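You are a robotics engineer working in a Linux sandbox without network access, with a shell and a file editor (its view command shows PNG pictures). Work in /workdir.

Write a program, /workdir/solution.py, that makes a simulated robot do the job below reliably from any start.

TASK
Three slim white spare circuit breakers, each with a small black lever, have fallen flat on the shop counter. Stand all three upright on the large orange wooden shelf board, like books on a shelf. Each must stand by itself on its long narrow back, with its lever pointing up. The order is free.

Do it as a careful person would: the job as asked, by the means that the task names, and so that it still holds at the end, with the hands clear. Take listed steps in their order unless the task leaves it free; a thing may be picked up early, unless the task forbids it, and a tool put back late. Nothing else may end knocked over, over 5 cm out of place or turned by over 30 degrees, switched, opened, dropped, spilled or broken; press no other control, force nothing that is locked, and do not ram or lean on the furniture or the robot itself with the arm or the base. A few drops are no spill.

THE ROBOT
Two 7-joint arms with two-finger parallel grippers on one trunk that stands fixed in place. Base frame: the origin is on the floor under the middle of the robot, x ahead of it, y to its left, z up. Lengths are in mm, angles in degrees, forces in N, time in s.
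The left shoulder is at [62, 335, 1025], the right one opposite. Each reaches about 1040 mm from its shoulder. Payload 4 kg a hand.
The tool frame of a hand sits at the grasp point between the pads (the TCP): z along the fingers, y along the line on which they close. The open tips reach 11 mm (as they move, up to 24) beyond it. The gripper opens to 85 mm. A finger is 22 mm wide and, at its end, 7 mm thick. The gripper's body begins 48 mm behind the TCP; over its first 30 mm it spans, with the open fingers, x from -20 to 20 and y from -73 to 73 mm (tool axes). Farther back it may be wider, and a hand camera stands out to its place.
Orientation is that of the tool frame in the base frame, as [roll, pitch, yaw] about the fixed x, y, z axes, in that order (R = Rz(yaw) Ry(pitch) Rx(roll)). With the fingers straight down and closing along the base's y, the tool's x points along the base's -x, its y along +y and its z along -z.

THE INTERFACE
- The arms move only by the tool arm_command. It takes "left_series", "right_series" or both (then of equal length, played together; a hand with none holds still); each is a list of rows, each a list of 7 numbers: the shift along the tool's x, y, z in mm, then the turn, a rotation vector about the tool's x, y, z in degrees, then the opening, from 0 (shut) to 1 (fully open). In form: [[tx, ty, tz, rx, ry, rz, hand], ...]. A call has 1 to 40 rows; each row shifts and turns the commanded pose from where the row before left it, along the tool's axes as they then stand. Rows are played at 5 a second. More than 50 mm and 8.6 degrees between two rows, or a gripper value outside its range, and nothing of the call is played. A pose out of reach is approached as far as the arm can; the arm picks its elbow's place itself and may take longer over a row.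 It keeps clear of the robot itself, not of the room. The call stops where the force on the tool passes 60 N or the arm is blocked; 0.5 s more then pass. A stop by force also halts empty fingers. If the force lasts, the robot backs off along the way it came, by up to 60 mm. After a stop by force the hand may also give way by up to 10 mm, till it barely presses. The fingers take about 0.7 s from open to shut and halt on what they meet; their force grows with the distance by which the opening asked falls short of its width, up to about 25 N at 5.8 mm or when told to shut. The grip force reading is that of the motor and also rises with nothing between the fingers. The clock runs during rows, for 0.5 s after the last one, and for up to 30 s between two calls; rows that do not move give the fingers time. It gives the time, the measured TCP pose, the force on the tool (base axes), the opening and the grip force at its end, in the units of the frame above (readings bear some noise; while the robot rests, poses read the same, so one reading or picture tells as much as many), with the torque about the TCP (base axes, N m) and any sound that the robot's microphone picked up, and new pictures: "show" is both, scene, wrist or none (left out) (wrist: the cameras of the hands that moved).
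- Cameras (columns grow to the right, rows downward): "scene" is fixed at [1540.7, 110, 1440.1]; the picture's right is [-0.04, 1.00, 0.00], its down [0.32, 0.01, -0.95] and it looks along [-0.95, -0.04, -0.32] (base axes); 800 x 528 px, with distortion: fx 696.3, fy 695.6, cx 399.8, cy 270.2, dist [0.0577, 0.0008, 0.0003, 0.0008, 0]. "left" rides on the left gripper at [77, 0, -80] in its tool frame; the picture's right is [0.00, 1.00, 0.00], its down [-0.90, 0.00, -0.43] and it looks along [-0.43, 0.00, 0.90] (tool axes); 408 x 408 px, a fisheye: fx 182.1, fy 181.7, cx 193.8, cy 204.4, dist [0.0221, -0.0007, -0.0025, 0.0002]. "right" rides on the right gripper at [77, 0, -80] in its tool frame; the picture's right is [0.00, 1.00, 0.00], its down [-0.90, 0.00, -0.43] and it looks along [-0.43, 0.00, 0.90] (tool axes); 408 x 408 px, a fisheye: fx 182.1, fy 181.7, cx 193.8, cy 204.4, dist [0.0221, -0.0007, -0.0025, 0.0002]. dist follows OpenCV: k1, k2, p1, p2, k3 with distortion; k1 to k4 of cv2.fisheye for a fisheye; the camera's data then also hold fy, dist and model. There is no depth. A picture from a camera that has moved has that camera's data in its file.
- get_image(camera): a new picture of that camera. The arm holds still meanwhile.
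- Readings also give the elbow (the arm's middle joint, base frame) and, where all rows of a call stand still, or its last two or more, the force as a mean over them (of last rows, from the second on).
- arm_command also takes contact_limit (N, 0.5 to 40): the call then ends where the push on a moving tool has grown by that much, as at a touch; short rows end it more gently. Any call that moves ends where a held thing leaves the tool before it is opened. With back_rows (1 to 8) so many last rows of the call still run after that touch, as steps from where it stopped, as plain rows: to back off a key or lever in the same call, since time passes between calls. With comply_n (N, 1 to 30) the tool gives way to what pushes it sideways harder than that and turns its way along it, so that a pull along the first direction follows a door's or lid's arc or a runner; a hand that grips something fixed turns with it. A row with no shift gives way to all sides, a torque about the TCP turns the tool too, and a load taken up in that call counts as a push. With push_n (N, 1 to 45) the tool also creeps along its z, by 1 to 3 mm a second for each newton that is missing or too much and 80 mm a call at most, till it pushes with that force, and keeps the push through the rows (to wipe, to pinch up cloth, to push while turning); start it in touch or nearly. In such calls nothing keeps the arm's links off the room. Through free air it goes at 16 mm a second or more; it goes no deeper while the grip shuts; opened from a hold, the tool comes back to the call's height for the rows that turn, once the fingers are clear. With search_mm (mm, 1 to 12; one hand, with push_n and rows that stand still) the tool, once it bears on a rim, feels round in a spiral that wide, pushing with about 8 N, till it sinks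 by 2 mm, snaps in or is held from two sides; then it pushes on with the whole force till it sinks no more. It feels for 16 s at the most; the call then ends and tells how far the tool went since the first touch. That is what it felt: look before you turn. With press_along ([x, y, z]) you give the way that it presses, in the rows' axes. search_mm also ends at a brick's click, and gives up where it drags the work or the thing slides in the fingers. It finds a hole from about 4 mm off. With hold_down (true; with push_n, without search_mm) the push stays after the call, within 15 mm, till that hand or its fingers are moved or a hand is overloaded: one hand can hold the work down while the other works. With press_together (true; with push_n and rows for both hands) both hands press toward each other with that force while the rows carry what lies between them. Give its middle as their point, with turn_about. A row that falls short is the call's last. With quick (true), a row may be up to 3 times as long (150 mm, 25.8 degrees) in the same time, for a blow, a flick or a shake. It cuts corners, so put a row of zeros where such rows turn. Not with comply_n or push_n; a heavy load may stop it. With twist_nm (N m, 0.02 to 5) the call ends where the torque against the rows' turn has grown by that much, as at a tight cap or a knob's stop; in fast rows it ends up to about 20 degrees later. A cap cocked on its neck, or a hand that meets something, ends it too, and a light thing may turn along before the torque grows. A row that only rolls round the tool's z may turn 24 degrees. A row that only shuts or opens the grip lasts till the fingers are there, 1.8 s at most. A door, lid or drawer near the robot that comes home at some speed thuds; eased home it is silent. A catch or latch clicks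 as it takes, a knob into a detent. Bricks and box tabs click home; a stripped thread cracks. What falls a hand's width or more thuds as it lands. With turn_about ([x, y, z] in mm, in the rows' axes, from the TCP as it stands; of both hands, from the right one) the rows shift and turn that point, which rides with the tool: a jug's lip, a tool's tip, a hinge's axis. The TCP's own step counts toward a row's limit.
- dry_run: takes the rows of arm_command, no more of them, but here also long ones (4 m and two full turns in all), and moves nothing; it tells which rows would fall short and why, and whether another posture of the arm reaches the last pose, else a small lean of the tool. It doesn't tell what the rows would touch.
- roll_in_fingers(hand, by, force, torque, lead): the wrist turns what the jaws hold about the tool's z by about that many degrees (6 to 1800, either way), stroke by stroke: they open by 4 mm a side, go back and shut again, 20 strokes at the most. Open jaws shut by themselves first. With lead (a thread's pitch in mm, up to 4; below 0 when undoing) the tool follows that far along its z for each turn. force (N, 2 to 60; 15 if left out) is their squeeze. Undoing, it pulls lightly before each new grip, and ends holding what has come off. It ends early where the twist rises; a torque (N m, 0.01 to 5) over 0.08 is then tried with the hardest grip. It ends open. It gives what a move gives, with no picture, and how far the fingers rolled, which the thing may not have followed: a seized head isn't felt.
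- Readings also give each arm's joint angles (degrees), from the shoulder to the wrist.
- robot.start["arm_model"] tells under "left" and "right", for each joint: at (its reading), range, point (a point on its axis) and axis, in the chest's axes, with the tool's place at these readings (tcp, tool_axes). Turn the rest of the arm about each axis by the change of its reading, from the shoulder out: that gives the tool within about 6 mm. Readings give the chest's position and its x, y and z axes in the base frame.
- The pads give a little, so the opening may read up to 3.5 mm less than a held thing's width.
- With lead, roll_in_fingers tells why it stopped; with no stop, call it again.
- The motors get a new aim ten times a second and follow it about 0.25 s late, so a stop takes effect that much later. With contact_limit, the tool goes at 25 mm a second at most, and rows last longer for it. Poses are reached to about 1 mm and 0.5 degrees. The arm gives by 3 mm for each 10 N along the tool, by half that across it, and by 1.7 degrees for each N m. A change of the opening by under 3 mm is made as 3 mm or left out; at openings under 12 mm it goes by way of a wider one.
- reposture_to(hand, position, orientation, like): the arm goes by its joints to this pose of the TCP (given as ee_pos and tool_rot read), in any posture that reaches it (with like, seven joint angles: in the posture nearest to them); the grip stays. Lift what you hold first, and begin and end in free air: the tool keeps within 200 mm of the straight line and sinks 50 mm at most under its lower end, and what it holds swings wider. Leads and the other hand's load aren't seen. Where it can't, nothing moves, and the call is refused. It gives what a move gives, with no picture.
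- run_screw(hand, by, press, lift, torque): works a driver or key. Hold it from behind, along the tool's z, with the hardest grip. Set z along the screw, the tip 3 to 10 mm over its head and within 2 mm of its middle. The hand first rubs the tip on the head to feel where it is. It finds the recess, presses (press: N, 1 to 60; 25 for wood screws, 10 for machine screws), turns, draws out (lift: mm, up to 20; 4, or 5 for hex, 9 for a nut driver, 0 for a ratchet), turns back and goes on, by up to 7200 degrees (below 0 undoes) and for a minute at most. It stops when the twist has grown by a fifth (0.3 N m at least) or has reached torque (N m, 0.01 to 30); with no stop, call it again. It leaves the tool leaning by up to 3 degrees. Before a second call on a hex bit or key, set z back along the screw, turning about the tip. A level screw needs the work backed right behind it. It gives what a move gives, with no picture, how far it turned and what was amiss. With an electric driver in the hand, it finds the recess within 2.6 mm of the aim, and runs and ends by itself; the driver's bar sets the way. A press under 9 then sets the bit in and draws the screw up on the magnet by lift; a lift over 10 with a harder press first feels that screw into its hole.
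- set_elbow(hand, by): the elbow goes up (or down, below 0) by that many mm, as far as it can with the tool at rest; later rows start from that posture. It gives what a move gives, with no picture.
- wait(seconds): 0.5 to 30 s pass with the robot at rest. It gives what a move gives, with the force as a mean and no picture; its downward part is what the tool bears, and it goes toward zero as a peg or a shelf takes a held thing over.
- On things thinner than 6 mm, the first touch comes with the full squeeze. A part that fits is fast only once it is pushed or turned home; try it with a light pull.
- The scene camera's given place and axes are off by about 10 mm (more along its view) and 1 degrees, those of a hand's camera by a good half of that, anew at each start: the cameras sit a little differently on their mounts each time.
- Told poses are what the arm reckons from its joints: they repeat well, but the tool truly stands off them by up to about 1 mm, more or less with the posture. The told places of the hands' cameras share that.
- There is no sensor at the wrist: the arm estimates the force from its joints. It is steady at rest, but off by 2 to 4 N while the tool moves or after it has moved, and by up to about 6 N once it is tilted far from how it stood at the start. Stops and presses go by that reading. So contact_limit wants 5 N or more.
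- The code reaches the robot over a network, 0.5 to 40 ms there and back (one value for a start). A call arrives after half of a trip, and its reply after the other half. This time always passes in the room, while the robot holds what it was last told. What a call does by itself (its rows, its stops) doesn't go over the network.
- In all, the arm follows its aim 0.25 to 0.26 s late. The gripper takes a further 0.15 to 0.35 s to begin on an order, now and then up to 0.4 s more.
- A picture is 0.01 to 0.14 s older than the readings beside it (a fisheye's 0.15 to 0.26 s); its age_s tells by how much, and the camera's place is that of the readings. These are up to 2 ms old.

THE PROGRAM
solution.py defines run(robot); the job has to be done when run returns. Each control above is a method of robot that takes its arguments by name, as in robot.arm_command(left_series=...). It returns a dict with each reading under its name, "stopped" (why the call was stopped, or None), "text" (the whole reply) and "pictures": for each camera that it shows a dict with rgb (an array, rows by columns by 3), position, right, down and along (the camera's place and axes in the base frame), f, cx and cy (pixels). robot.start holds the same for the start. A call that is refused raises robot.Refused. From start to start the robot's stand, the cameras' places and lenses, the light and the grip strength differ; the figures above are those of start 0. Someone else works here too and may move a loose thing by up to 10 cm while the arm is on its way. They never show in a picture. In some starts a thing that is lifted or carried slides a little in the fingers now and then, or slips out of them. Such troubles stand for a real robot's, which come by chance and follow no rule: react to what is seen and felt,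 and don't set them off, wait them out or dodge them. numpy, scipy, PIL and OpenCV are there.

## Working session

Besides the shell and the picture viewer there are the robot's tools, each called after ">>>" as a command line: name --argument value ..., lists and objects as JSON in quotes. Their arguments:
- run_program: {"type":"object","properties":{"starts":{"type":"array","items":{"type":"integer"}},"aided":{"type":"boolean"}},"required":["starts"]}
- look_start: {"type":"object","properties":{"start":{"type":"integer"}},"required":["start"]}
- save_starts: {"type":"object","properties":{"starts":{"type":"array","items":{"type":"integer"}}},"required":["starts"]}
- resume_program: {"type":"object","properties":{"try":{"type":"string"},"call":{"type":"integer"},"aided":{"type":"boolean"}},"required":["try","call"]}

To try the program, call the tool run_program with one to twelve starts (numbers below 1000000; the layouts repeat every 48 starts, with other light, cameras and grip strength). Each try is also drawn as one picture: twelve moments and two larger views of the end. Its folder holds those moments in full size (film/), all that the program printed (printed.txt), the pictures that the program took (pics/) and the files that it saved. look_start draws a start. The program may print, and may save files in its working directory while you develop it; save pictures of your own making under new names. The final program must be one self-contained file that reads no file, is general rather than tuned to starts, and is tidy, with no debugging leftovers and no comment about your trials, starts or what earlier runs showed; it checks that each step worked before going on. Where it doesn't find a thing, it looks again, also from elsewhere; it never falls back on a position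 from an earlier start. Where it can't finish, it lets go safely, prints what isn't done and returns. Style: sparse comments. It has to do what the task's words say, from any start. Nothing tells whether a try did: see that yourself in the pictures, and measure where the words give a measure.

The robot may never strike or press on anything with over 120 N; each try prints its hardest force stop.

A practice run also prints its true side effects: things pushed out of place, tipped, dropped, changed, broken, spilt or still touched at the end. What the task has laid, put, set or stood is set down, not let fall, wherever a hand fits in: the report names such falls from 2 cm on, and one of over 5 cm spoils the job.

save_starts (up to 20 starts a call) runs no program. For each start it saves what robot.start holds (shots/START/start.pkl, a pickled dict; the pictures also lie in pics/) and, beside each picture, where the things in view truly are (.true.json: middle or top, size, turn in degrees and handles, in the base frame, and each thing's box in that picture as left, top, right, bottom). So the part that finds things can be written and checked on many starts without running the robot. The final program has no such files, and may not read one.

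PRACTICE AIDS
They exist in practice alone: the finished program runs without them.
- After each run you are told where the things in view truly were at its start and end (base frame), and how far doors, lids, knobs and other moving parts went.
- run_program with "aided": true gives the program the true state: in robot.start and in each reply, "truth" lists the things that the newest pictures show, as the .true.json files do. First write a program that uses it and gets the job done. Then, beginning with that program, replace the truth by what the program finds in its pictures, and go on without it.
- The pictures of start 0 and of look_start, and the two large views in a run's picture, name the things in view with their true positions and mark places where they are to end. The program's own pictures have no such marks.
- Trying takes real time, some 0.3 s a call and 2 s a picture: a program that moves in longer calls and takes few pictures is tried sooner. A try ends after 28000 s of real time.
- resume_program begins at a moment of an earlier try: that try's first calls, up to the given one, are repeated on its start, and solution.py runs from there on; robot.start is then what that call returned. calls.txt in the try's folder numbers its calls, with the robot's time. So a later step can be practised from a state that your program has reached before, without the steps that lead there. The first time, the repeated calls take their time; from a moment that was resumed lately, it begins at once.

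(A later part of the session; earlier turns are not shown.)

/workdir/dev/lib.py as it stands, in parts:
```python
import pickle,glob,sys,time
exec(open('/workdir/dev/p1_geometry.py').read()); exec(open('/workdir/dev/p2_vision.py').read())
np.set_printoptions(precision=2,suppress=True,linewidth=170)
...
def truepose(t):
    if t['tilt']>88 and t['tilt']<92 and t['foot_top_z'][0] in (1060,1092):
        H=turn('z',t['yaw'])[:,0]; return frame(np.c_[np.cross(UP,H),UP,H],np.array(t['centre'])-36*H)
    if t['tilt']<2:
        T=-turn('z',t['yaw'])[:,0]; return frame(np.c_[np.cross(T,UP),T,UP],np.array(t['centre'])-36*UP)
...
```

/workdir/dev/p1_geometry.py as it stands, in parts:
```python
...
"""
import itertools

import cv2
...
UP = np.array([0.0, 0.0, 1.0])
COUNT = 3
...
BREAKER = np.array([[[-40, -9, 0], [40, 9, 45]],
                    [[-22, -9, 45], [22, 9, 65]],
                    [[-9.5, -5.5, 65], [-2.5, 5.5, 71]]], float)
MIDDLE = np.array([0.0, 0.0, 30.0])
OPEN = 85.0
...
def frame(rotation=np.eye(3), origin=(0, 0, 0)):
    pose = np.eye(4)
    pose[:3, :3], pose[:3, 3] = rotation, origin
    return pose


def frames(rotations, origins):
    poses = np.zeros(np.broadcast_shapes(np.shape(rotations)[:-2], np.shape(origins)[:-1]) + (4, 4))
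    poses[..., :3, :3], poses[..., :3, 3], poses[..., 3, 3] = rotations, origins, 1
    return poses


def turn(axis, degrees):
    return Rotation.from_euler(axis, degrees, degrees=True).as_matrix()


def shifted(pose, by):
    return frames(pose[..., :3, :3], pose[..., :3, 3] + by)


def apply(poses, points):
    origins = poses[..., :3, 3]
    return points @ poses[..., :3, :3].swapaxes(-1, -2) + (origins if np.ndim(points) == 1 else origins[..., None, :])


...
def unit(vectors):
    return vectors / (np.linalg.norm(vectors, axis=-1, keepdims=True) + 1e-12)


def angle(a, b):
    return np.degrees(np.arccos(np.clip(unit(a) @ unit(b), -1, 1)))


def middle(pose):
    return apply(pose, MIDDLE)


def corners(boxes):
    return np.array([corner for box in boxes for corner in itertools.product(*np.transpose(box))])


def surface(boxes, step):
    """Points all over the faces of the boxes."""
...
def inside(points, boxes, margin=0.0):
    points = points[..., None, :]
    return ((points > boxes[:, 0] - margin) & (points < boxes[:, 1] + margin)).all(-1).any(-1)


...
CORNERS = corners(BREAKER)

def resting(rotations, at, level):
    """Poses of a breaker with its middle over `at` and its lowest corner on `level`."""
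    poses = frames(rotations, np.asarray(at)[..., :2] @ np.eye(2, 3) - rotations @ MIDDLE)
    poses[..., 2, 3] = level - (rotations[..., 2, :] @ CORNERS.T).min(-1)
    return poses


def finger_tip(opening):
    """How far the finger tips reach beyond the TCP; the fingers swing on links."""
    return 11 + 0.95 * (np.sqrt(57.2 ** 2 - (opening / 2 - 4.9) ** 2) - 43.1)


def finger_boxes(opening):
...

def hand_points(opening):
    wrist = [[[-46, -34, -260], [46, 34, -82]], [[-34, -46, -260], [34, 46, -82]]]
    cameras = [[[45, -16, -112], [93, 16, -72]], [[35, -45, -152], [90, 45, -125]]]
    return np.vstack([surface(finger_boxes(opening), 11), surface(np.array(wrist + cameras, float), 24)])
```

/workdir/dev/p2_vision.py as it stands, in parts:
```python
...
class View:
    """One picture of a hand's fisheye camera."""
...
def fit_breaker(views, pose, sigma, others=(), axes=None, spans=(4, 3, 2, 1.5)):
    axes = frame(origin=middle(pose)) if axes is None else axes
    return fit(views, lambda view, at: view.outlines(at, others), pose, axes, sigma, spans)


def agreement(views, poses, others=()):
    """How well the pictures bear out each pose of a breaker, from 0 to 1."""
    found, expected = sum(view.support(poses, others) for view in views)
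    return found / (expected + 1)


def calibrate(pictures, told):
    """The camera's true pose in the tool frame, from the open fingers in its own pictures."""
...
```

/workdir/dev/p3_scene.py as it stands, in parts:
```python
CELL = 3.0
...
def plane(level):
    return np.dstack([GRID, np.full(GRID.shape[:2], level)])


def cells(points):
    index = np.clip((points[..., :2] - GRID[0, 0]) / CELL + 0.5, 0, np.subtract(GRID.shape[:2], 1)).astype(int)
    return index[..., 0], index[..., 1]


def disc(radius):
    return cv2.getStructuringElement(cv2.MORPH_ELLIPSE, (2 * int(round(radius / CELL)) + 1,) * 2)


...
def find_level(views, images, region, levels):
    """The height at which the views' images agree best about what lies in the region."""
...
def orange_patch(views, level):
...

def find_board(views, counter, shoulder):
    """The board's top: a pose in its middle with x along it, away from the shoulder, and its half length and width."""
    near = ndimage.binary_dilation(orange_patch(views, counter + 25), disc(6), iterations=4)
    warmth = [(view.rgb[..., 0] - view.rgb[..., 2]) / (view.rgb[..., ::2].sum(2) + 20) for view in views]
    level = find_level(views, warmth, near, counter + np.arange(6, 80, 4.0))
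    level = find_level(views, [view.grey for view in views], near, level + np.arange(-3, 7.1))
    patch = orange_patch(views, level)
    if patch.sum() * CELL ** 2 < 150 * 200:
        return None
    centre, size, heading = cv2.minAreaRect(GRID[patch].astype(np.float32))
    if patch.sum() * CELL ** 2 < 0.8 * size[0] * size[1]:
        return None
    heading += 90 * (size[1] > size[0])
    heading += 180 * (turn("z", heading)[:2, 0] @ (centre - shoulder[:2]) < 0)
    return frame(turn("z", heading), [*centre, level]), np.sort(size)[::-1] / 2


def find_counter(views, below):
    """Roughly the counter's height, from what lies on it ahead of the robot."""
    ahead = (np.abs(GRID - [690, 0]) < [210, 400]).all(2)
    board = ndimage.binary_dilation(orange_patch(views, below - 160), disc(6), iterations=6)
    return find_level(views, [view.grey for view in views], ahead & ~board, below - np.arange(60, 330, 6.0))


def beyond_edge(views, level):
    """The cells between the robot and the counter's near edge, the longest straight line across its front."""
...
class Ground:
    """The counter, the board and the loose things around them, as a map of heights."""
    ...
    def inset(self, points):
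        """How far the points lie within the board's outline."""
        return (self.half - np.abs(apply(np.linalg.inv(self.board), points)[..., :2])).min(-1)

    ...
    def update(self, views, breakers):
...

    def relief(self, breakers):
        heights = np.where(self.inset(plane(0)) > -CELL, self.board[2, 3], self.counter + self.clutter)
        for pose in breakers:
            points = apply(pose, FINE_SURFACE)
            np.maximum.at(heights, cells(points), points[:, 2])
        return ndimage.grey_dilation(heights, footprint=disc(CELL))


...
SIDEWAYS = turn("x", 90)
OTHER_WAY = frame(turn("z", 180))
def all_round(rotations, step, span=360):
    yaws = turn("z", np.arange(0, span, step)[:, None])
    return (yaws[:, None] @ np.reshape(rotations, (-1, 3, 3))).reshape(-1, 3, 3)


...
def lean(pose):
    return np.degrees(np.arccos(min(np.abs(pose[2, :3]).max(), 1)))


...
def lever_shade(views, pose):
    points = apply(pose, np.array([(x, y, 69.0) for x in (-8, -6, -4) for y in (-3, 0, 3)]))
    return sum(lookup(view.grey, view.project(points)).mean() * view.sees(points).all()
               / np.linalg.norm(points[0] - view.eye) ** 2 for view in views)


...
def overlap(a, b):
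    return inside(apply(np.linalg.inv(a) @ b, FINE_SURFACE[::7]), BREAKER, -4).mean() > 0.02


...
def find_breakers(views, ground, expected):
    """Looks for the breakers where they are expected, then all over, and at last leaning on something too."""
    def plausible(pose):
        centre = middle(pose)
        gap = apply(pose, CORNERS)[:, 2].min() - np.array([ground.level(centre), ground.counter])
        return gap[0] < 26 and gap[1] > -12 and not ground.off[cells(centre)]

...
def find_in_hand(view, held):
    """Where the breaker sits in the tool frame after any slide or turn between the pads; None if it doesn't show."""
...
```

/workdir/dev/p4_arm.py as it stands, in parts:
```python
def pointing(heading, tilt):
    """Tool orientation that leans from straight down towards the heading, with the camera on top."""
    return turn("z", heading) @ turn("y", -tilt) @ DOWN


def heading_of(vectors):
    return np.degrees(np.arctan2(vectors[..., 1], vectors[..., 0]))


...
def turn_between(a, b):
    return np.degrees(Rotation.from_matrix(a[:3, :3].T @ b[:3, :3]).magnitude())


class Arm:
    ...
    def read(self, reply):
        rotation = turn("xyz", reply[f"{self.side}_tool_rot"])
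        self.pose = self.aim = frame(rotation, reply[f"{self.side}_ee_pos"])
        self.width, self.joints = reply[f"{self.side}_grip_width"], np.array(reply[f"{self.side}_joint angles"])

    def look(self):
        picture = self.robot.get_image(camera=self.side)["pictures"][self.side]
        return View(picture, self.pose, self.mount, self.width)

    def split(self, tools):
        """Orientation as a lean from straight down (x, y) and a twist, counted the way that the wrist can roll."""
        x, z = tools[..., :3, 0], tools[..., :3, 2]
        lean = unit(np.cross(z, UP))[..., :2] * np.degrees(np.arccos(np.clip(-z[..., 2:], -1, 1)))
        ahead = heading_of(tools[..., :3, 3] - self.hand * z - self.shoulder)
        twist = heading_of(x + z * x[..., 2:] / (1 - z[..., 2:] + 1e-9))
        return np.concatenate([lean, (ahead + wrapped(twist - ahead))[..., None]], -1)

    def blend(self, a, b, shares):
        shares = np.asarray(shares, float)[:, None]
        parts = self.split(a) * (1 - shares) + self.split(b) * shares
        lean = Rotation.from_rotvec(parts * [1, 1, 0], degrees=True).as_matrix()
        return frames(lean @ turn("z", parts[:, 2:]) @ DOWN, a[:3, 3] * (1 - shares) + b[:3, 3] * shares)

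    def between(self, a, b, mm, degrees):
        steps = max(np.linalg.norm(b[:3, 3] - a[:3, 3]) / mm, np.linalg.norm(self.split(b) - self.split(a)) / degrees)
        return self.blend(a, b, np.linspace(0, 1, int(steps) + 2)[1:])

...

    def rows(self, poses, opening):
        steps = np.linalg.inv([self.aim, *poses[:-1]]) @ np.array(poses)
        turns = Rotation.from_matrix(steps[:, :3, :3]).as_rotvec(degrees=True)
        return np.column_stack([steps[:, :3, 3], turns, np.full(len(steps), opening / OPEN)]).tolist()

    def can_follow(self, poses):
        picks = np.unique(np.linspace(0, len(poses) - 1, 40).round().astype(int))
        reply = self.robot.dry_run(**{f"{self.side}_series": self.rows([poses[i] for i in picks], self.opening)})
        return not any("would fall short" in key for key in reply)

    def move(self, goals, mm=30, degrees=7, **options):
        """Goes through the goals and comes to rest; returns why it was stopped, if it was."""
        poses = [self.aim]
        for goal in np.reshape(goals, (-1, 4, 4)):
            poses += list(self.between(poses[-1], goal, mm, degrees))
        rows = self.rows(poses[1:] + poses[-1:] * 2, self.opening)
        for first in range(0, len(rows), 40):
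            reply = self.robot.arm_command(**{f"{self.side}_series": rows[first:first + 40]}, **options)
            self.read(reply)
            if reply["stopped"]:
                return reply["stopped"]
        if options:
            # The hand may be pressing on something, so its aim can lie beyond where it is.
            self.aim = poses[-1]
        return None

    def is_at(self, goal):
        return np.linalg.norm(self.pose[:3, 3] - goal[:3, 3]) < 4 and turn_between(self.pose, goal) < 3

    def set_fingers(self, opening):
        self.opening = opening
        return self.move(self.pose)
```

View /workdir/view/a.png

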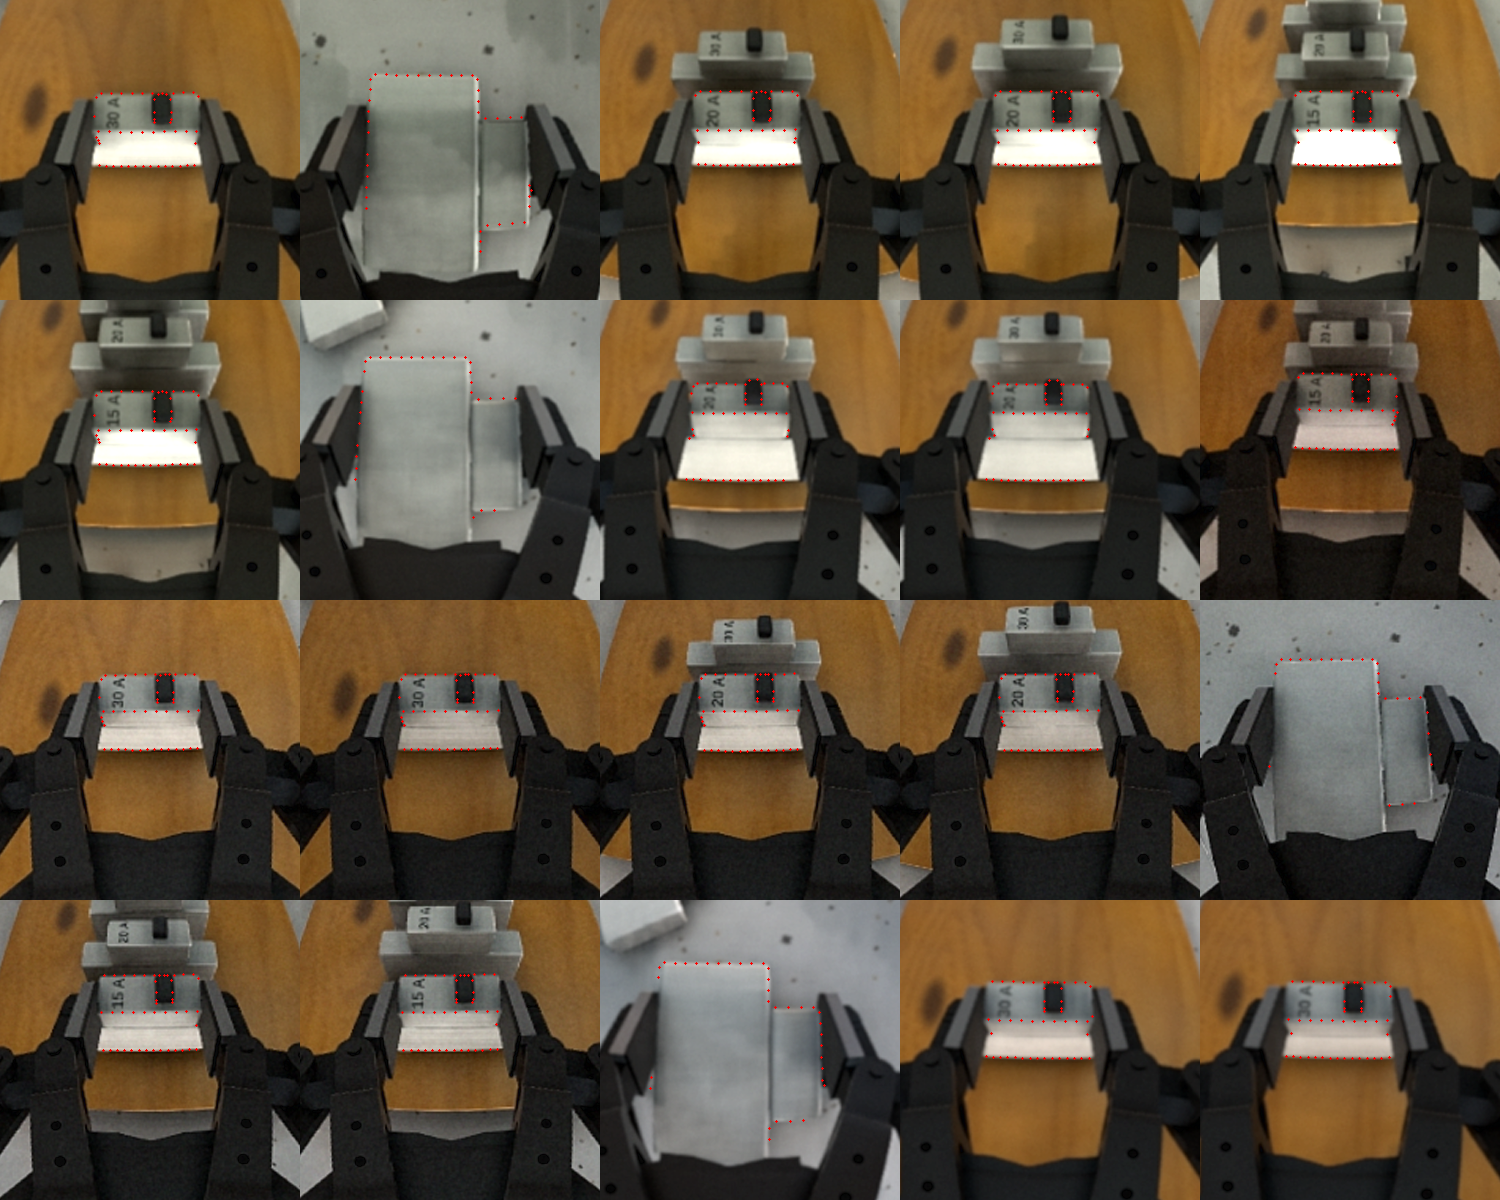

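```bash
cd /workdir; python3 - <<'E'
p='/workdir/dev/p1_geometry.py'; s=open(p).read()
s=s.replace("import itertools\n","import collections\nimport functools\nimport itertools\n")
s=s.replace('''def resting(''','''def bottom(pose):
    return apply(pose, CORNERS)[:, 2].min()


def resting(''')
s=s.replace("def hand_points(opening):","@functools.cache\ndef hand_points(opening):")
s=s.rstrip('\n')+'\n\n\n'
open(p,'w').write(s)
p='/workdir/dev/p3_scene.py'; s=open(p).read()
a=s.index('def find_board'); b=s.index('    patch = orange_patch(views, level)')
s=s[:a]+'''def board_level(views, counter):
    near = ndimage.binary_dilation(orange_patch(views, counter + 25), disc(6), iterations=4)
    warmth = [(view.rgb[..., 0] - view.rgb[..., 2]) / (view.rgb[..., ::2].sum(2) + 20) for view in views]
    level = find_level(views, warmth, near, counter + np.arange(6, 80, 4.0))
    return find_level(views, [view.grey for view in views], near, level + np.arange(-3, 7.1))


def find_board(views, level, shoulder):
    """The board's top: a pose in its middle with x along it, away from the shoulder, and its half length and width."""
'''+s[b:]
s=s.replace("def find_counter(","def counter_level(")
s=s.replace("if patch.sum() * CELL ** 2 < 0.8 * size[0] * size[1]:","if patch.sum() * CELL ** 2 < 0.65 * size[0] * size[1]:")
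s=s.replace('''        heights = np.where(self.inset(plane(0)) > -CELL, self.board[2, 3], self.counter + self.clutter)
''','''        heights = np.where(self.inset(plane(0)) > -CELL, self.board[2, 3], self.counter + self.clutter * clutter)
''').replace("def relief(self, breakers):","def relief(self, breakers, clutter=True):")
s=s.replace("gap = apply(pose, CORNERS)[:, 2].min() - ","gap = bottom(pose) - ")
s=s.rstrip('\n')+'\n\n\n'
open(p,'w').write(s)
p='/workdir/dev/p4_arm.py'; s=open(p).read()
s=s.replace("np.full(len(steps), opening / OPEN)]).tolist()","np.full(len(steps), self.opening / OPEN)]).round(3).tolist()").replace("def rows(self, poses, opening)","def rows(self, poses)")
s=s.replace("for i in picks], self.opening)","for i in picks])").replace("poses[-1:] * 2, self.opening)","poses[-1:] * 2)")
a=s.index('    def set_fingers')
s=s[:a]+'''    def set_fingers(self, opening):
        if np.linalg.norm(self.aim[:3, 3] - self.pose[:3, 3]) > 1.5:
            self.move(self.pose)
        self.opening = opening
        self.move(self.aim)


'''
open(p,'w').write(s)
E
cat > dev/p5_plan.py <<'E'
# Where the pads can bear on a breaker: the closing axis, the two faces along it, and how awkward that is.
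SITES = [(0, -22, 22, 0), (2, 0, 65, 0), (1, -9, 9, 0.5), (2, 0, 45, 1), (0, -40, 40, 3)]
TICKS = np.arange(-64.0, 65)
LOAD_POINTS = surface(BREAKER, 9)
STANDOFF = 55
CARRY_HEIGHT = 18
PITCH = 36
LAST_PLACE = 53

Grip = collections.namedtuple("Grip", "name tool width cost")
Move = collections.namedtuple("Move", "cost arm pose grip goal planner")


def opening_for(width):
    return min(width + 20, OPEN)


def backed(tools, by=STANDOFF):
    return shifted(tools, -by * tools[..., :3, 2])


@functools.cache
def grip_table():
    """For each site and direction of the fingers, the cost of every place of their tips, across and in depth."""
    def first(mask, half):
        wide = ndimage.maximum_filter1d(mask, 2 * half + 1, axis=0)
        return np.where(wide, TICKS, np.inf).min(1, keepdims=True)

    table = []
    for (axis, low, high, awkward), degrees in itertools.product(SITES, range(0, 360, 15)):
        y = np.eye(3)[axis]
        z = Rotation.from_rotvec(y * degrees, degrees=True).apply(np.eye(3)[axis - 1])
        x, centre = np.cross(y, z), MIDDLE * (1 - y)
        sheet = centre + TICKS[:, None, None] * x + TICKS[:, None] * z
        bears = inside(sheet + (low + 0.5) * y, BREAKER) & inside(sheet + (high - 0.5) * y, BREAKER)
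        juts = inside(sheet + (low - 1) * y, BREAKER) | inside(sheet + (high + 1) * y, BREAKER)
        solid = inside(sheet + (low + high) / 2 * y, BREAKER) | juts | bears
        area = np.cumsum(ndimage.uniform_filter1d(bears * 21.0, 21, axis=0), 1)
        area[:, 30:] = area[:, 30:] - area[:, :-30]
        deepest = np.minimum.reduce([first(juts, 14) - 3, first(juts, 23) + 33, first(solid, 23) + 52])
        cost = 150 / (area + 1) + np.hypot(TICKS[:, None], TICKS - 8) / 100 + awkward
        cost[(area < 100) | (TICKS > deepest)] = np.inf
        table.append((frame(np.column_stack([x, y, z]), centre + (low + high) / 2 * y), high - low, cost))
    return table


def grips_on(pose):
    """The best grip from each direction that keeps the finger tips off what the breaker lies on."""
    for number, (base, width, cost) in enumerate(grip_table()):
        rise_x, rise_y, rise_z, height = (pose @ base)[2]
        if rise_z > -0.15 or abs(rise_y) > 0.75:
            continue
        lowest = height - 11 * abs(rise_x) - (opening_for(width) / 2 + 7) * abs(rise_y)
        cost = np.where(lowest + TICKS[:, None] * rise_x + TICKS * rise_z > bottom(pose) + 2.2, cost, np.inf)
        across, deep = np.unravel_index(cost.argmin(), cost.shape)
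        if np.isfinite(cost[across, deep]):
            tool = base @ frame(origin=[TICKS[across], 0, TICKS[deep] - finger_tip(width)])
            for side, way in enumerate((tool, tool @ OTHER_WAY)):
                yield Grip((number, side), way, width, cost[across, deep])


def stands_on_board(ground, pose):
    base = apply(pose, CORNERS[CORNERS[:, 2] == 0])
    return pose[2, 2] > 0.995 and ground.inset(base).min() > 5 and abs(pose[2, 3] - ground.board[2, 3]) < 12


def place_in_row(ground, pose):
    """How far the breaker is from the board's near end, and how far beside its middle line."""
    return apply(np.linalg.inv(ground.board), middle(pose))[:2] + [ground.half[0], 0]


def row_of(ground, breakers):
    """The breakers that stand in line, from the far one on, each with room in front for those still to come."""
    row = []
    for pose in sorted(breakers, key=lambda pose: -place_in_row(ground, pose)[0]):
        depth, aside = place_in_row(ground, pose)
        square = abs(pose[:3, 1] @ ground.board[:3, 0]) > np.cos(np.radians(20))
        roomy = depth > LAST_PLACE - 24 + PITCH * (COUNT - 1 - len(row))
        if stands_on_board(ground, pose) and square and roomy and abs(aside) < 50:
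            row.append(pose)
    return row


def without(poses, *unwanted):
    return [pose for pose in poses if not any(pose is other for other in unwanted)]


def distance_from(mask):
    return ndimage.distance_transform_edt(~mask) * CELL if mask.any() else np.full(mask.shape, 999.0)


def lifts_over(heights, tools, points):
    """How far each pose has to rise for the points to come level with the heights."""
    points = apply(tools, points)
    return (heights[cells(points)] - points[..., 2]).max(-1)


def ramped(path, lifts):
    """The path raised by at least the lifts, with slopes before and after each rise."""
    gone = np.r_[0, np.cumsum(np.linalg.norm(np.diff(apply(path, np.array([0, 0, -60.0]))[:, :2], axis=0), axis=1))]
    heights = (path[:, 2, 3] + lifts - 0.8 * np.maximum(np.abs(gone - gone[:, None]) - 15, 0)).max(1)
    return shifted(path, (heights - path[:, 2, 3])[:, None] * UP)


def free_route(arm, heights, goal):
    """A way for the open, empty hand that stays well above everything."""
    path = np.array([arm.pose, *arm.between(arm.pose, goal, 25, 6)])
    lifts = lifts_over(ndimage.maximum_filter(heights, 7), path, hand_points(OPEN)) + 20
    return [*ramped(path, np.maximum(lifts, 0)), goal]


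class Planner:
    """Finds grips, goals and ways for one breaker among the other things."""

    def __init__(self, ground, arms, pose, others, row):
        self.ground, self.arms, self.pose = ground, arms, pose
        self.heights = ground.relief(others)
        self.firm = ground.relief([other for other in others if abs(other[2, 1]) < 0.7], clutter=False)
        bare = ground.relief([], clutter=False)
        self.room = distance_from((self.heights > bare + 1) | ground.off)
        self.to_standing = distance_from(self.firm > bare + 1)
        self.to_edge = np.abs(ground.inset(plane(0)))
        self.places, self.place_costs = self.places_on_board(row)

    def places_on_board(self, row):
        ground = self.ground
        wanted = np.array([LAST_PLACE + PITCH * (COUNT - 1 - len(row)), 0.0])
        if row:
            depth, aside = min((place_in_row(ground, pose) for pose in row), key=lambda place: place[0])
            wanted = np.array([np.clip(depth - PITCH, 28, wanted[0] + 10), aside])
        steps = np.array(list(itertools.product(np.arange(-108, 150, 6), np.arange(-120, 121, 15))))
        origins = (wanted + steps - [ground.half[0], 0]) @ np.eye(2, 3)
        places = np.vstack([ground.board @ frames(turn("z", way), origins) for way in (90, -90)])
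        base = apply(places, LOAD_POINTS[LOAD_POINTS[:, 2] == 0])
        fits = (ground.inset(base).min(1) > 15) & (self.room[cells(base)].min(1) > 6)
        return places[fits], np.tile(np.linalg.norm(steps / [12, 18], axis=1), 2)[fits]

    def hold_costs(self, arm, grip, poses, costs, most=60):
        """Adds what it costs to hold the breaker at each pose; only the most promising are worked out."""
        tools = poses @ grip.tool
        costs = costs + (arm.strain(tools) + arm.strain(backed(tools))) / 2
        costs[~(tools[:, 2, 2] < -0.15)] = np.inf
        chosen = np.argsort(costs)[:most]
        chosen = chosen[np.isfinite(costs[chosen])]
        points = np.vstack([hand_points(opening_for(grip.width)), corners(finger_boxes(grip.width))])
        crowding = np.maximum(lifts_over(self.heights, tools[chosen], points), 0) / 4
        result = np.full(len(poses), np.inf)
        result[chosen] = np.where(lifts_over(self.firm, tools[chosen], points) > 1, np.inf, costs[chosen] + crowding)
        return result

    @functools.cached_property
    def stopovers(self):
        """Free spots to put the breaker down for a better grip, and the cost of going on from there."""
        ground, spots = self.ground, plane(0)[::8, ::8].reshape(-1, 3)
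        room = np.minimum.reduce([self.room, self.to_edge - 8, self.to_standing - 30])[cells(spots)]
        spots, room = spots[(room > 52) & ground.seen[cells(spots)]], room[(room > 52) & ground.seen[cells(spots)]]
        spots[:, 2] = ground.level(spots)
        away = np.linalg.norm(spots - middle(self.pose), axis=1) + np.linalg.norm(spots - ground.board[:3, 3], axis=1)
        spot_costs = away / 400 + np.maximum(90 - room, 0) / 25 + 2 * (abs(spots[:, 2] - bottom(self.pose)) > 15)
        poses, costs = [], []
        for rotation, awkward in ((SIDEWAYS, 0), (turn("x", -90), 0), (np.eye(3), 1)):
            these = resting(all_round(rotation, 15), spots[:, None], spots[:, None, 2]).reshape(-1, 4, 4)
            these_costs, best = np.repeat(spot_costs, 24) + awkward, np.full(len(these), np.inf)
            for arm, grip in itertools.product(self.arms, grips_on(frame(rotation))):
                onward = self.hold_costs(arm, grip, self.places, self.place_costs + grip.cost).min(initial=np.inf)
                if onward < 12:
                    best = np.minimum(best, self.hold_costs(arm, grip, these, these_costs + onward, 500))
            poses.append(these[np.isfinite(best)])
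            costs.append(best[np.isfinite(best)])
        return np.vstack(poses), np.concatenate(costs)

    def best_goal(self, arm, grip, direct):
        poses, costs = (self.places, self.place_costs) if direct else self.stopovers
        if not len(poses):
            return np.inf, None
        if not direct:
            twist = np.abs(arm.split(poses @ grip.tool) - arm.split(self.pose @ grip.tool))[:, 2]
            costs = costs + twist / 200 + 1
        costs = self.hold_costs(arm, grip, poses, costs)
        return costs.min(), poses[costs.argmin()]

    def moves(self, direct):
        for arm, grip in itertools.product(self.arms, grips_on(self.pose)):
            taking = self.hold_costs(arm, grip, self.pose[None], np.array([grip.cost]))[0]
            if np.isfinite(taking):
                cost, goal = self.best_goal(arm, grip, direct)
                if np.isfinite(cost):
                    yield Move(taking + cost, arm, self.pose, grip, goal, self)

    def carry(self, arm, grip, start, goal):
        """A low way to just above the goal, or before it in the row, over bare ground as far as can be."""
        end = goal @ grip.tool
        if stands_on_board(self.ground, goal):
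            end = shifted(end, -self.ground.board[:3, 0] * np.clip(place_in_row(self.ground, goal)[0] - 30, 0, 30))
        centre = apply(np.linalg.inv(grip.tool), MIDDLE)
        a, b = apply(start, centre), apply(end, centre)
        length, swing = np.linalg.norm(b - a), np.linalg.norm(arm.split(end) - arm.split(start))
        t = np.linspace(0, 1, int(max(length / 14, swing / 3.2)) + 3)
        turned = arm.blend(start, end, np.minimum(t / 0.7, 1))
        sideways = unit(np.cross(UP, b - a)) * min(1, length / 250)
        load, heights = apply(np.linalg.inv(grip.tool), LOAD_POINTS), ndimage.maximum_filter(self.heights, 5)
        best = (np.inf, None)
        for bow, wave in itertools.product(range(-160, 161, 32), range(-70, 71, 35)):
            track = a + np.outer(t, b - a) + np.outer(bow * np.sin(np.pi * t) + wave * np.sin(2 * np.pi * t), sideways)
            path = shifted(turned, track - apply(turned, centre))
            path = ramped(path, np.maximum(lifts_over(heights, path, load) + CARRY_HEIGHT,
                                           lifts_over(heights, path, hand_points(grip.width)) + 8))
            at = cells(track)
            drop = apply(path, load)[..., 2].min(1) - self.ground.level(track)
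            risk = 8 * np.maximum(1 - self.room[at] / 70, 0) ** 2 + 1.5 * (self.to_edge[at] < 30) + drop / 15
            strain = arm.strain(path)
            travel = np.linalg.norm(np.diff(track, axis=0), axis=1).sum() + 50
            cost = travel * np.mean(1 + risk + 0.3 * np.minimum(strain, 200))
            best = min(best, (cost, path), key=lambda found: found[0])
        return best[1]


E
cat > dev/p6_job.py <<'E'
# Where the hands look from: side, x, y, heading and tilt.
LOOKOUTS = [("left", 560, 430, -35, 30), ("right", 580, -50, 30, 28), ("right", 560, -230, 0, 18)]
MORE_LOOKOUTS = [("left", 560, 200, -20, 25), ("left", 470, 400, 0, 12), ("right", 680, -150, 15, 45),
                 ("right", 560, -400, -15, 25)]
MOST_MOVES = 45


class Job:
    def __init__(self, robot):
        self.robot = robot
        self.arms = {side: Arm(robot, side) for side in ("right", "left")}
        self.height = self.arms["right"].pose[2, 3] + 35
        self.ground, self.breakers, self.failures = None, [], []
        self.tidy = True

    def travel(self, arm, goal):
        arm.opening = OPEN
        if not arm.is_at(goal):
            arm.move(free_route(arm, self.ground.relief(self.breakers), goal) if self.ground else goal)
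        return arm.is_at(goal)

    def look_round(self, thorough):
        views = []
        for side, x, y, heading, tilt in MORE_LOOKOUTS * thorough + LOOKOUTS:
            arm = self.arms[side]
            self.travel(arm, frame(pointing(heading, tilt), [x, y, self.height]))
            views.append((arm, arm.look()))
        return views

    def get_bearings(self):
        """Calibrates the cameras and finds the counter, the board and the breakers."""
        for thorough in (False, True):
            looks = self.look_round(thorough)
            for side, arm in self.arms.items():
                pictures = [view.picture for owner, view in looks if owner is arm]
                arm.mount = calibrate(pictures + [self.robot.start["pictures"][side]], arm.mount)
            views = [View(view.picture, view.tool, arm.mount, OPEN) for arm, view in looks]
            counter = counter_level(views, self.height - 35)
            board = find_board(views, board_level(views, counter), self.arms["right"].shoulder)
            if board:
                self.ground = Ground(counter, beyond_edge(views, counter), *board)
                self.breakers = find_breakers(views, self.ground, [])
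                lying = [bottom(pose) for pose in self.breakers if self.ground.inset(middle(pose)) < 0]
                self.ground.counter = np.median(lying) if lying else counter
                self.ground.update(views, self.breakers)
                return len(self.breakers) == COUNT or self.survey() or True
        return False

    def survey(self):
        ground = self.ground
        for thorough in (False, True):
            views = [view for _, view in self.look_round(thorough)]
            board = find_board(views, ground.board[2, 3], self.arms["right"].shoulder)
            if board and np.abs(board[1] - ground.half).max() < 8:
                ground.board = board[0]
            self.breakers = find_breakers(views, ground, self.breakers)
            if len(self.breakers) == COUNT:
                break
        ground.update(views, self.breakers)

    def standing(self):
        return [pose for pose in self.breakers if stands_on_board(self.ground, pose)]

    def settled(self, pose):
        """The pose moved onto the level that it evidently rests on."""
        gap = bottom(pose) - self.ground.level(middle(pose))
        return shifted(pose, -UP * gap) if gap < 6 else pose

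    def penalty(self, move):
        return sum(4 for arm, name, at in self.failures
                   if arm is move.arm and name == move.grip.name and np.linalg.norm(at - middle(move.pose)) < 25)

    def feasible(self, move):
        arm, pick = move.arm, move.pose @ move.grip.tool
        way_there = free_route(arm, self.ground.relief(self.breakers), backed(pick))
        way_on = move.planner.carry(arm, move.grip, pick, move.goal)
        return arm.can_follow([*way_there[1::2], backed(pick), pick, *way_on[::3], move.goal @ move.grip.tool])

    def choose(self, done):
        """The next move: straight to the row if a grip allows it, else to a spot from where one does."""
        planners = [Planner(self.ground, list(self.arms.values()), self.settled(pose), without(self.breakers, pose),
                            done) for pose in without(self.breakers, *done)]
        moves = []
        for direct in (True, False):
            for planner in planners:
                urgency = 4 * (self.ground.inset(middle(planner.pose)) > -30)
                moves += [move._replace(cost=move.cost + self.penalty(move) + 4 - urgency)
                          for move in planner.moves(direct)]
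            moves.sort(key=lambda move: move.cost)
            for move in moves[:25]:
                if direct and move.cost > 9:
                    break
                if self.feasible(move):
                    return move
        return None

    def aim(self, move):
        """Hovers before the breaker and looks at it closely; None if it isn't as the move expects."""
        arm = move.arm
        if not self.travel(arm, backed(move.pose @ move.grip.tool)):
            return None
        view, others = arm.look(), [pose for pose in self.breakers if not overlap(pose, move.pose)]
        tilt = 4 * (lean(move.pose) > 1)
        pose = fit_breaker([view], move.pose, [8, 8, 5, tilt, tilt, 6], others, spans=(7, 5, 3, 2, 1.5))
        if agreement([view], pose, others) < 0.45 or turn_between(pose, move.pose) > 12:
            return None
        if not tilt and self.ground.inset(middle(pose)) < 0 and abs(bottom(pose) - self.ground.counter) < 6:
            self.ground.counter += 0.5 * (bottom(pose) - self.ground.counter)
        if lever_shade([view], pose @ OTHER_WAY) < 0.7 * lever_shade([view], pose) and move.grip.width == 65:
            return None
        return pose

    def take(self, arm, grip, pose):
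        pick = pose @ grip.tool
        arm.opening = opening_for(grip.width)
        arm.move(backed(pick, STANDOFF - 5))
        arm.move(pick, mm=6, contact_limit=10)
        if arm.is_at(pick):
            arm.set_fingers(0)
            if self.holds(arm, grip):
                return True
        self.release(arm, grip)
        return False

    @staticmethod
    def holds(arm, grip):
        return abs(arm.width - grip.width) < 4

    def touch_down(self, arm, held):
        """Lowers the hand until what it holds bears on something."""
        for _ in range(4):
            before, pose = arm.pose[2, 3], arm.pose @ held
            depth = max(bottom(pose) - self.ground.level(middle(pose)), 0) + 14
            stopped = arm.move(shifted(arm.pose, -UP * depth), mm=2, contact_limit=6)
            lowered = before - arm.pose[2, 3]
            if arm.width < 4 or lowered < 2 or (stopped and lowered > depth - 14 - 6):
                break

    def release(self, arm, grip):
        arm.set_fingers(opening_for(grip.width))
        arm.move(backed(arm.pose), mm=12)

    def held_now(self, arm, grip):
        held = find_in_hand(arm.look(), np.linalg.inv(grip.tool))
        return grip if held is None else grip._replace(tool=np.linalg.inv(held))

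    def reachable_goal(self, move, grip, goal):
        """The goal for a breaker that has shifted in the fingers: the same, a little aslant, or another."""
        for slant in (0, -3, 3):
            tried = goal @ frame(turn("x", slant))
            if np.isfinite(move.arm.strain(tried @ grip.tool)):
                return tried
        return min((move.planner.best_goal(move.arm, grip, direct) for direct in (True, False)),
                   key=lambda found: found[0])[1]

    def deliver(self, move):
        """Carries the breaker to its goal and sets it down; False if it was lost on the way."""
        arm, grip, goal = move.arm, move.grip, move.goal
        underway = True
        for _ in range(6):
            if underway:
                path = move.planner.carry(arm, grip, arm.pose, goal)
                if arm.move(path[0], mm=8) or arm.move(path, mm=20, degrees=5) or not self.holds(arm, grip):
                    return False
                if goal[2, 2] < 0.9:
                    break
            grip = self.held_now(arm, grip)
            if not underway and (arm.pose @ np.linalg.inv(grip.tool))[2, 2] > np.cos(np.radians(5)):
                return self.holds(arm, grip)
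            wanted, goal = goal, self.reachable_goal(move, grip, goal)
            underway = goal is not None and np.linalg.norm(middle(goal) - middle(wanted)) > 5
            if goal is None:
                return False
            if not underway:
                above = shifted(goal @ grip.tool, 10 * UP)
                level = shifted(arm.pose, UP * max(above[2, 3] - arm.pose[2, 3], 0))
                if arm.move([level, above], mm=8, degrees=3) or not self.holds(arm, grip):
                    return False
                self.touch_down(arm, np.linalg.inv(grip.tool))
                if not self.holds(arm, grip):
                    return False
        else:
            return False
        self.touch_down(arm, np.linalg.inv(grip.tool))
        return self.holds(arm, grip)

    def perform(self, move):
        arm, grip = move.arm, move.grip
        pose = self.aim(move)
        if pose is None or not self.take(arm, grip, pose):
            self.failures.append((arm, grip.name, middle(move.pose)))
            return
        if not self.deliver(move):
            arm.set_fingers(0)
            if arm.width > 4:
                self.touch_down(arm, np.linalg.inv(grip.tool))
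        left_at = arm.pose @ np.linalg.inv(grip.tool)
        self.breakers = [other for other in self.breakers if not overlap(other, move.pose)] + [left_at]
        self.release(arm, grip)

    def work(self):
        if not self.get_bearings():
            return
        for count in range(MOST_MOVES):
            done = row_of(self.ground, self.breakers) if self.tidy else self.standing()
            if len(done) == COUNT:
                return
            move = self.choose(done)
            if move:
                self.perform(move)
            elif not self.tidy:
                return
            self.tidy = self.tidy and move is not None and count < MOST_MOVES // 2
            self.survey()


def run(robot):
    job = Job(robot)
    job.work()
    print(f"{len(job.standing())} of {COUNT} breakers stand on the board.")
E
cat > dev/build.sh <<'E'
#!/bin/bash
cd /workdir; cat dev/p1_geometry.py dev/p2_vision.py dev/p3_scene.py dev/p4_arm.py dev/p5_plan.py dev/p6_job.py "$@" > solution.py
E
chmod +x dev/build.sh; dev/build.sh
cat > dev/sim.py <<'E'
exec(open('/workdir/dev/lib.py').read()); exec(open('/workdir/solution.py').read())
import types
def offline(s):
    D=pickle.load(open('/workdir/dev/data8.pkl','rb')); L=D[s]['log']
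    r=types.SimpleNamespace(start=pickle.load(open(f'/workdir/shots/{s}/start.pkl','rb')),dry_run=lambda **k:{})
    J=Job(r); V=[View(e['pic'],e['tool'],D[s][e['side']],e['width']) for e in L[2:]]
    J.arms['left'].pose=J.arms['left'].aim=L[2]['tool']; J.arms['right'].pose=J.arms['right'].aim=L[4]['tool']
    J.ground=Ground(1060,beyond_edge(V,1060),*find_board(V,1092,J.arms['right'].shoulder))
    J.breakers=list({tuple(t['centre']):truepose(t) for e in L for t in e['truth'] if 'breaker' in t['name']}.values())
    J.ground.update(V,J.breakers); return J,V
def desc(P):
    k=np.abs(P[2,:3]).argmax(); return f"{['end','flat','up'][k]}{'+' if P[2,k]>0 else '-'} {middle(P).round().astype(int)} {heading_of(P[:3,2 if k!=2 else 1]):.0f}"
def mdesc(m):
    a=m.pose@m.grip.tool; b=m.goal@m.grip.tool
    return f"{m.cost:.1f} {m.arm.side} w{m.grip.width} q{m.grip.cost:.1f} tilt {angle(a[:3,2],-UP):.0f}>{angle(b[:3,2],-UP):.0f} cam {a[2,0]:.1f}>{b[2,0]:.1f} | {desc(m.pose)} > {desc(m.goal)}"
def mapim(J,paths=()):
    H=J.ground.relief(J.breakers)-1060; im=cv2.applyColorMap((np.sqrt(H.clip(0,140)/140)*255).astype('u1'),cv2.COLORMAP_JET)[...,::-1].copy(); im[J.ground.off]//=3
    for p in paths:
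        i,j=cells(p); im[i,j]=255
    return im[::-1,::-1][40:240,80:440]
E
cat > dev/t10.py <<'E'
exec(open('dev/sim.py').read())
ims=[]
for s in range(4):
    J,V=offline(s); print('start',s)
    for k in range(7):
        done=row_of(J.ground,J.breakers)
        if len(done)==3: break
        t0=time.time(); m=J.choose(done); t1=time.time()
        if m is None: print('no move'); break
        path=m.planner.carry(m.arm,m.grip,m.pose@m.grip.tool,m.goal); P=path@np.linalg.inv(m.grip.tool)
        print('  ',mdesc(m),'n',len(path),'maxh %.0f'%max(bottom(p)-1060 for p in P),'strain %.1f'%m.arm.strain(path).max(),'%.1fs'%(t1-t0))
        if k<5: ims.append(mapim(J,[middle(P)]))
        J.breakers=[b for b in J.breakers if not overlap(b,m.pose)]+[m.goal]
    ims+= [ims[0]*0]*(-len(ims)%5)
sheet(ims,5)
E
python3 dev/t10.py
```

```text
start 0
   8.7 right w65 q0.7 tilt 15>15 cam 0.3>0.3 | flat+ [ 650 -280 1069] -90 > flat+ [ 642 -216 1069] -105 n 7 maxh 18 strain 0.0 23.7s
   7.8 right w80 q3.6 tilt 30>60 cam -0.5>0.9 | flat+ [ 642 -216 1069] -105 > up+ [ 752  252 1122] -130 n 52 maxh 50 strain 0.2 0.8s
   7.7 right w80 q3.6 tilt 30>60 cam -0.5>0.9 | flat+ [ 642 -216 1069] -105 > up+ [ 729  225 1122] -130 n 52 maxh 50 strain 0.1 0.8s
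   7.7 right w80 q3.6 tilt 30>60 cam -0.5>0.9 | flat+ [ 642 -216 1069] -105 > up+ [ 706  197 1122] -130 n 52 maxh 50 strain 0.1 0.8s
start 1
   5.8 right w44 q1.3 tilt 30>60 cam -0.5>0.9 | flat+ [ 600 -230 1069] -90 > up+ [ 704  302 1122] -130 n 48 maxh 50 strain 0.2 0.7s
   5.6 right w44 q1.3 tilt 30>60 cam -0.5>0.9 | flat+ [ 600 -230 1069] -90 > up+ [ 680  275 1122] -130 n 48 maxh 50 strain 0.1 0.7s
   5.5 right w44 q1.3 tilt 30>60 cam -0.5>0.9 | flat+ [ 600 -230 1069] -90 > up+ [ 657  247 1122] -130 n 48 maxh 50 strain 0.0 0.7s
start 2
   6.8 right w44 q1.1 tilt 15>75 cam -0.3>1.0 | flat+ [ 600 -330 1069] -90 > up+ [ 703  201 1122] -130 n 51 maxh 50 strain 1.2 0.7s
   6.8 right w44 q1.1 tilt 15>75 cam -0.3>1.0 | flat+ [ 600 -330 1069] -90 > up+ [ 680  174 1122] -130 n 51 maxh 50 strain 1.2 0.7s
   6.8 right w44 q1.1 tilt 15>75 cam -0.3>1.0 | flat+ [ 600 -330 1069] -90 > up+ [ 658  146 1122] -130 n 51 maxh 50 strain 1.2 0.7s
start 3
   6.6 right w44 q1.1 tilt 15>75 cam -0.3>1.0 | flat+ [ 600 -280 1069] -90 > up+ [ 703  253 1122] -130 n 51 maxh 50 strain 1.2 0.7s
   6.6 right w44 q1.1 tilt 15>75 cam -0.3>1.0 | flat+ [ 600 -280 1069] -90 > up+ [ 680  225 1122] -130 n 51 maxh 50 strain 1.2 0.7s
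   6.6 right w44 q1.1 tilt 15>75 cam -0.3>1.0 | flat+ [ 600 -280 1069] -90 > up+ [ 657  197 1122] -130 n 51 maxh 50 strain 1.2 0.7s
```

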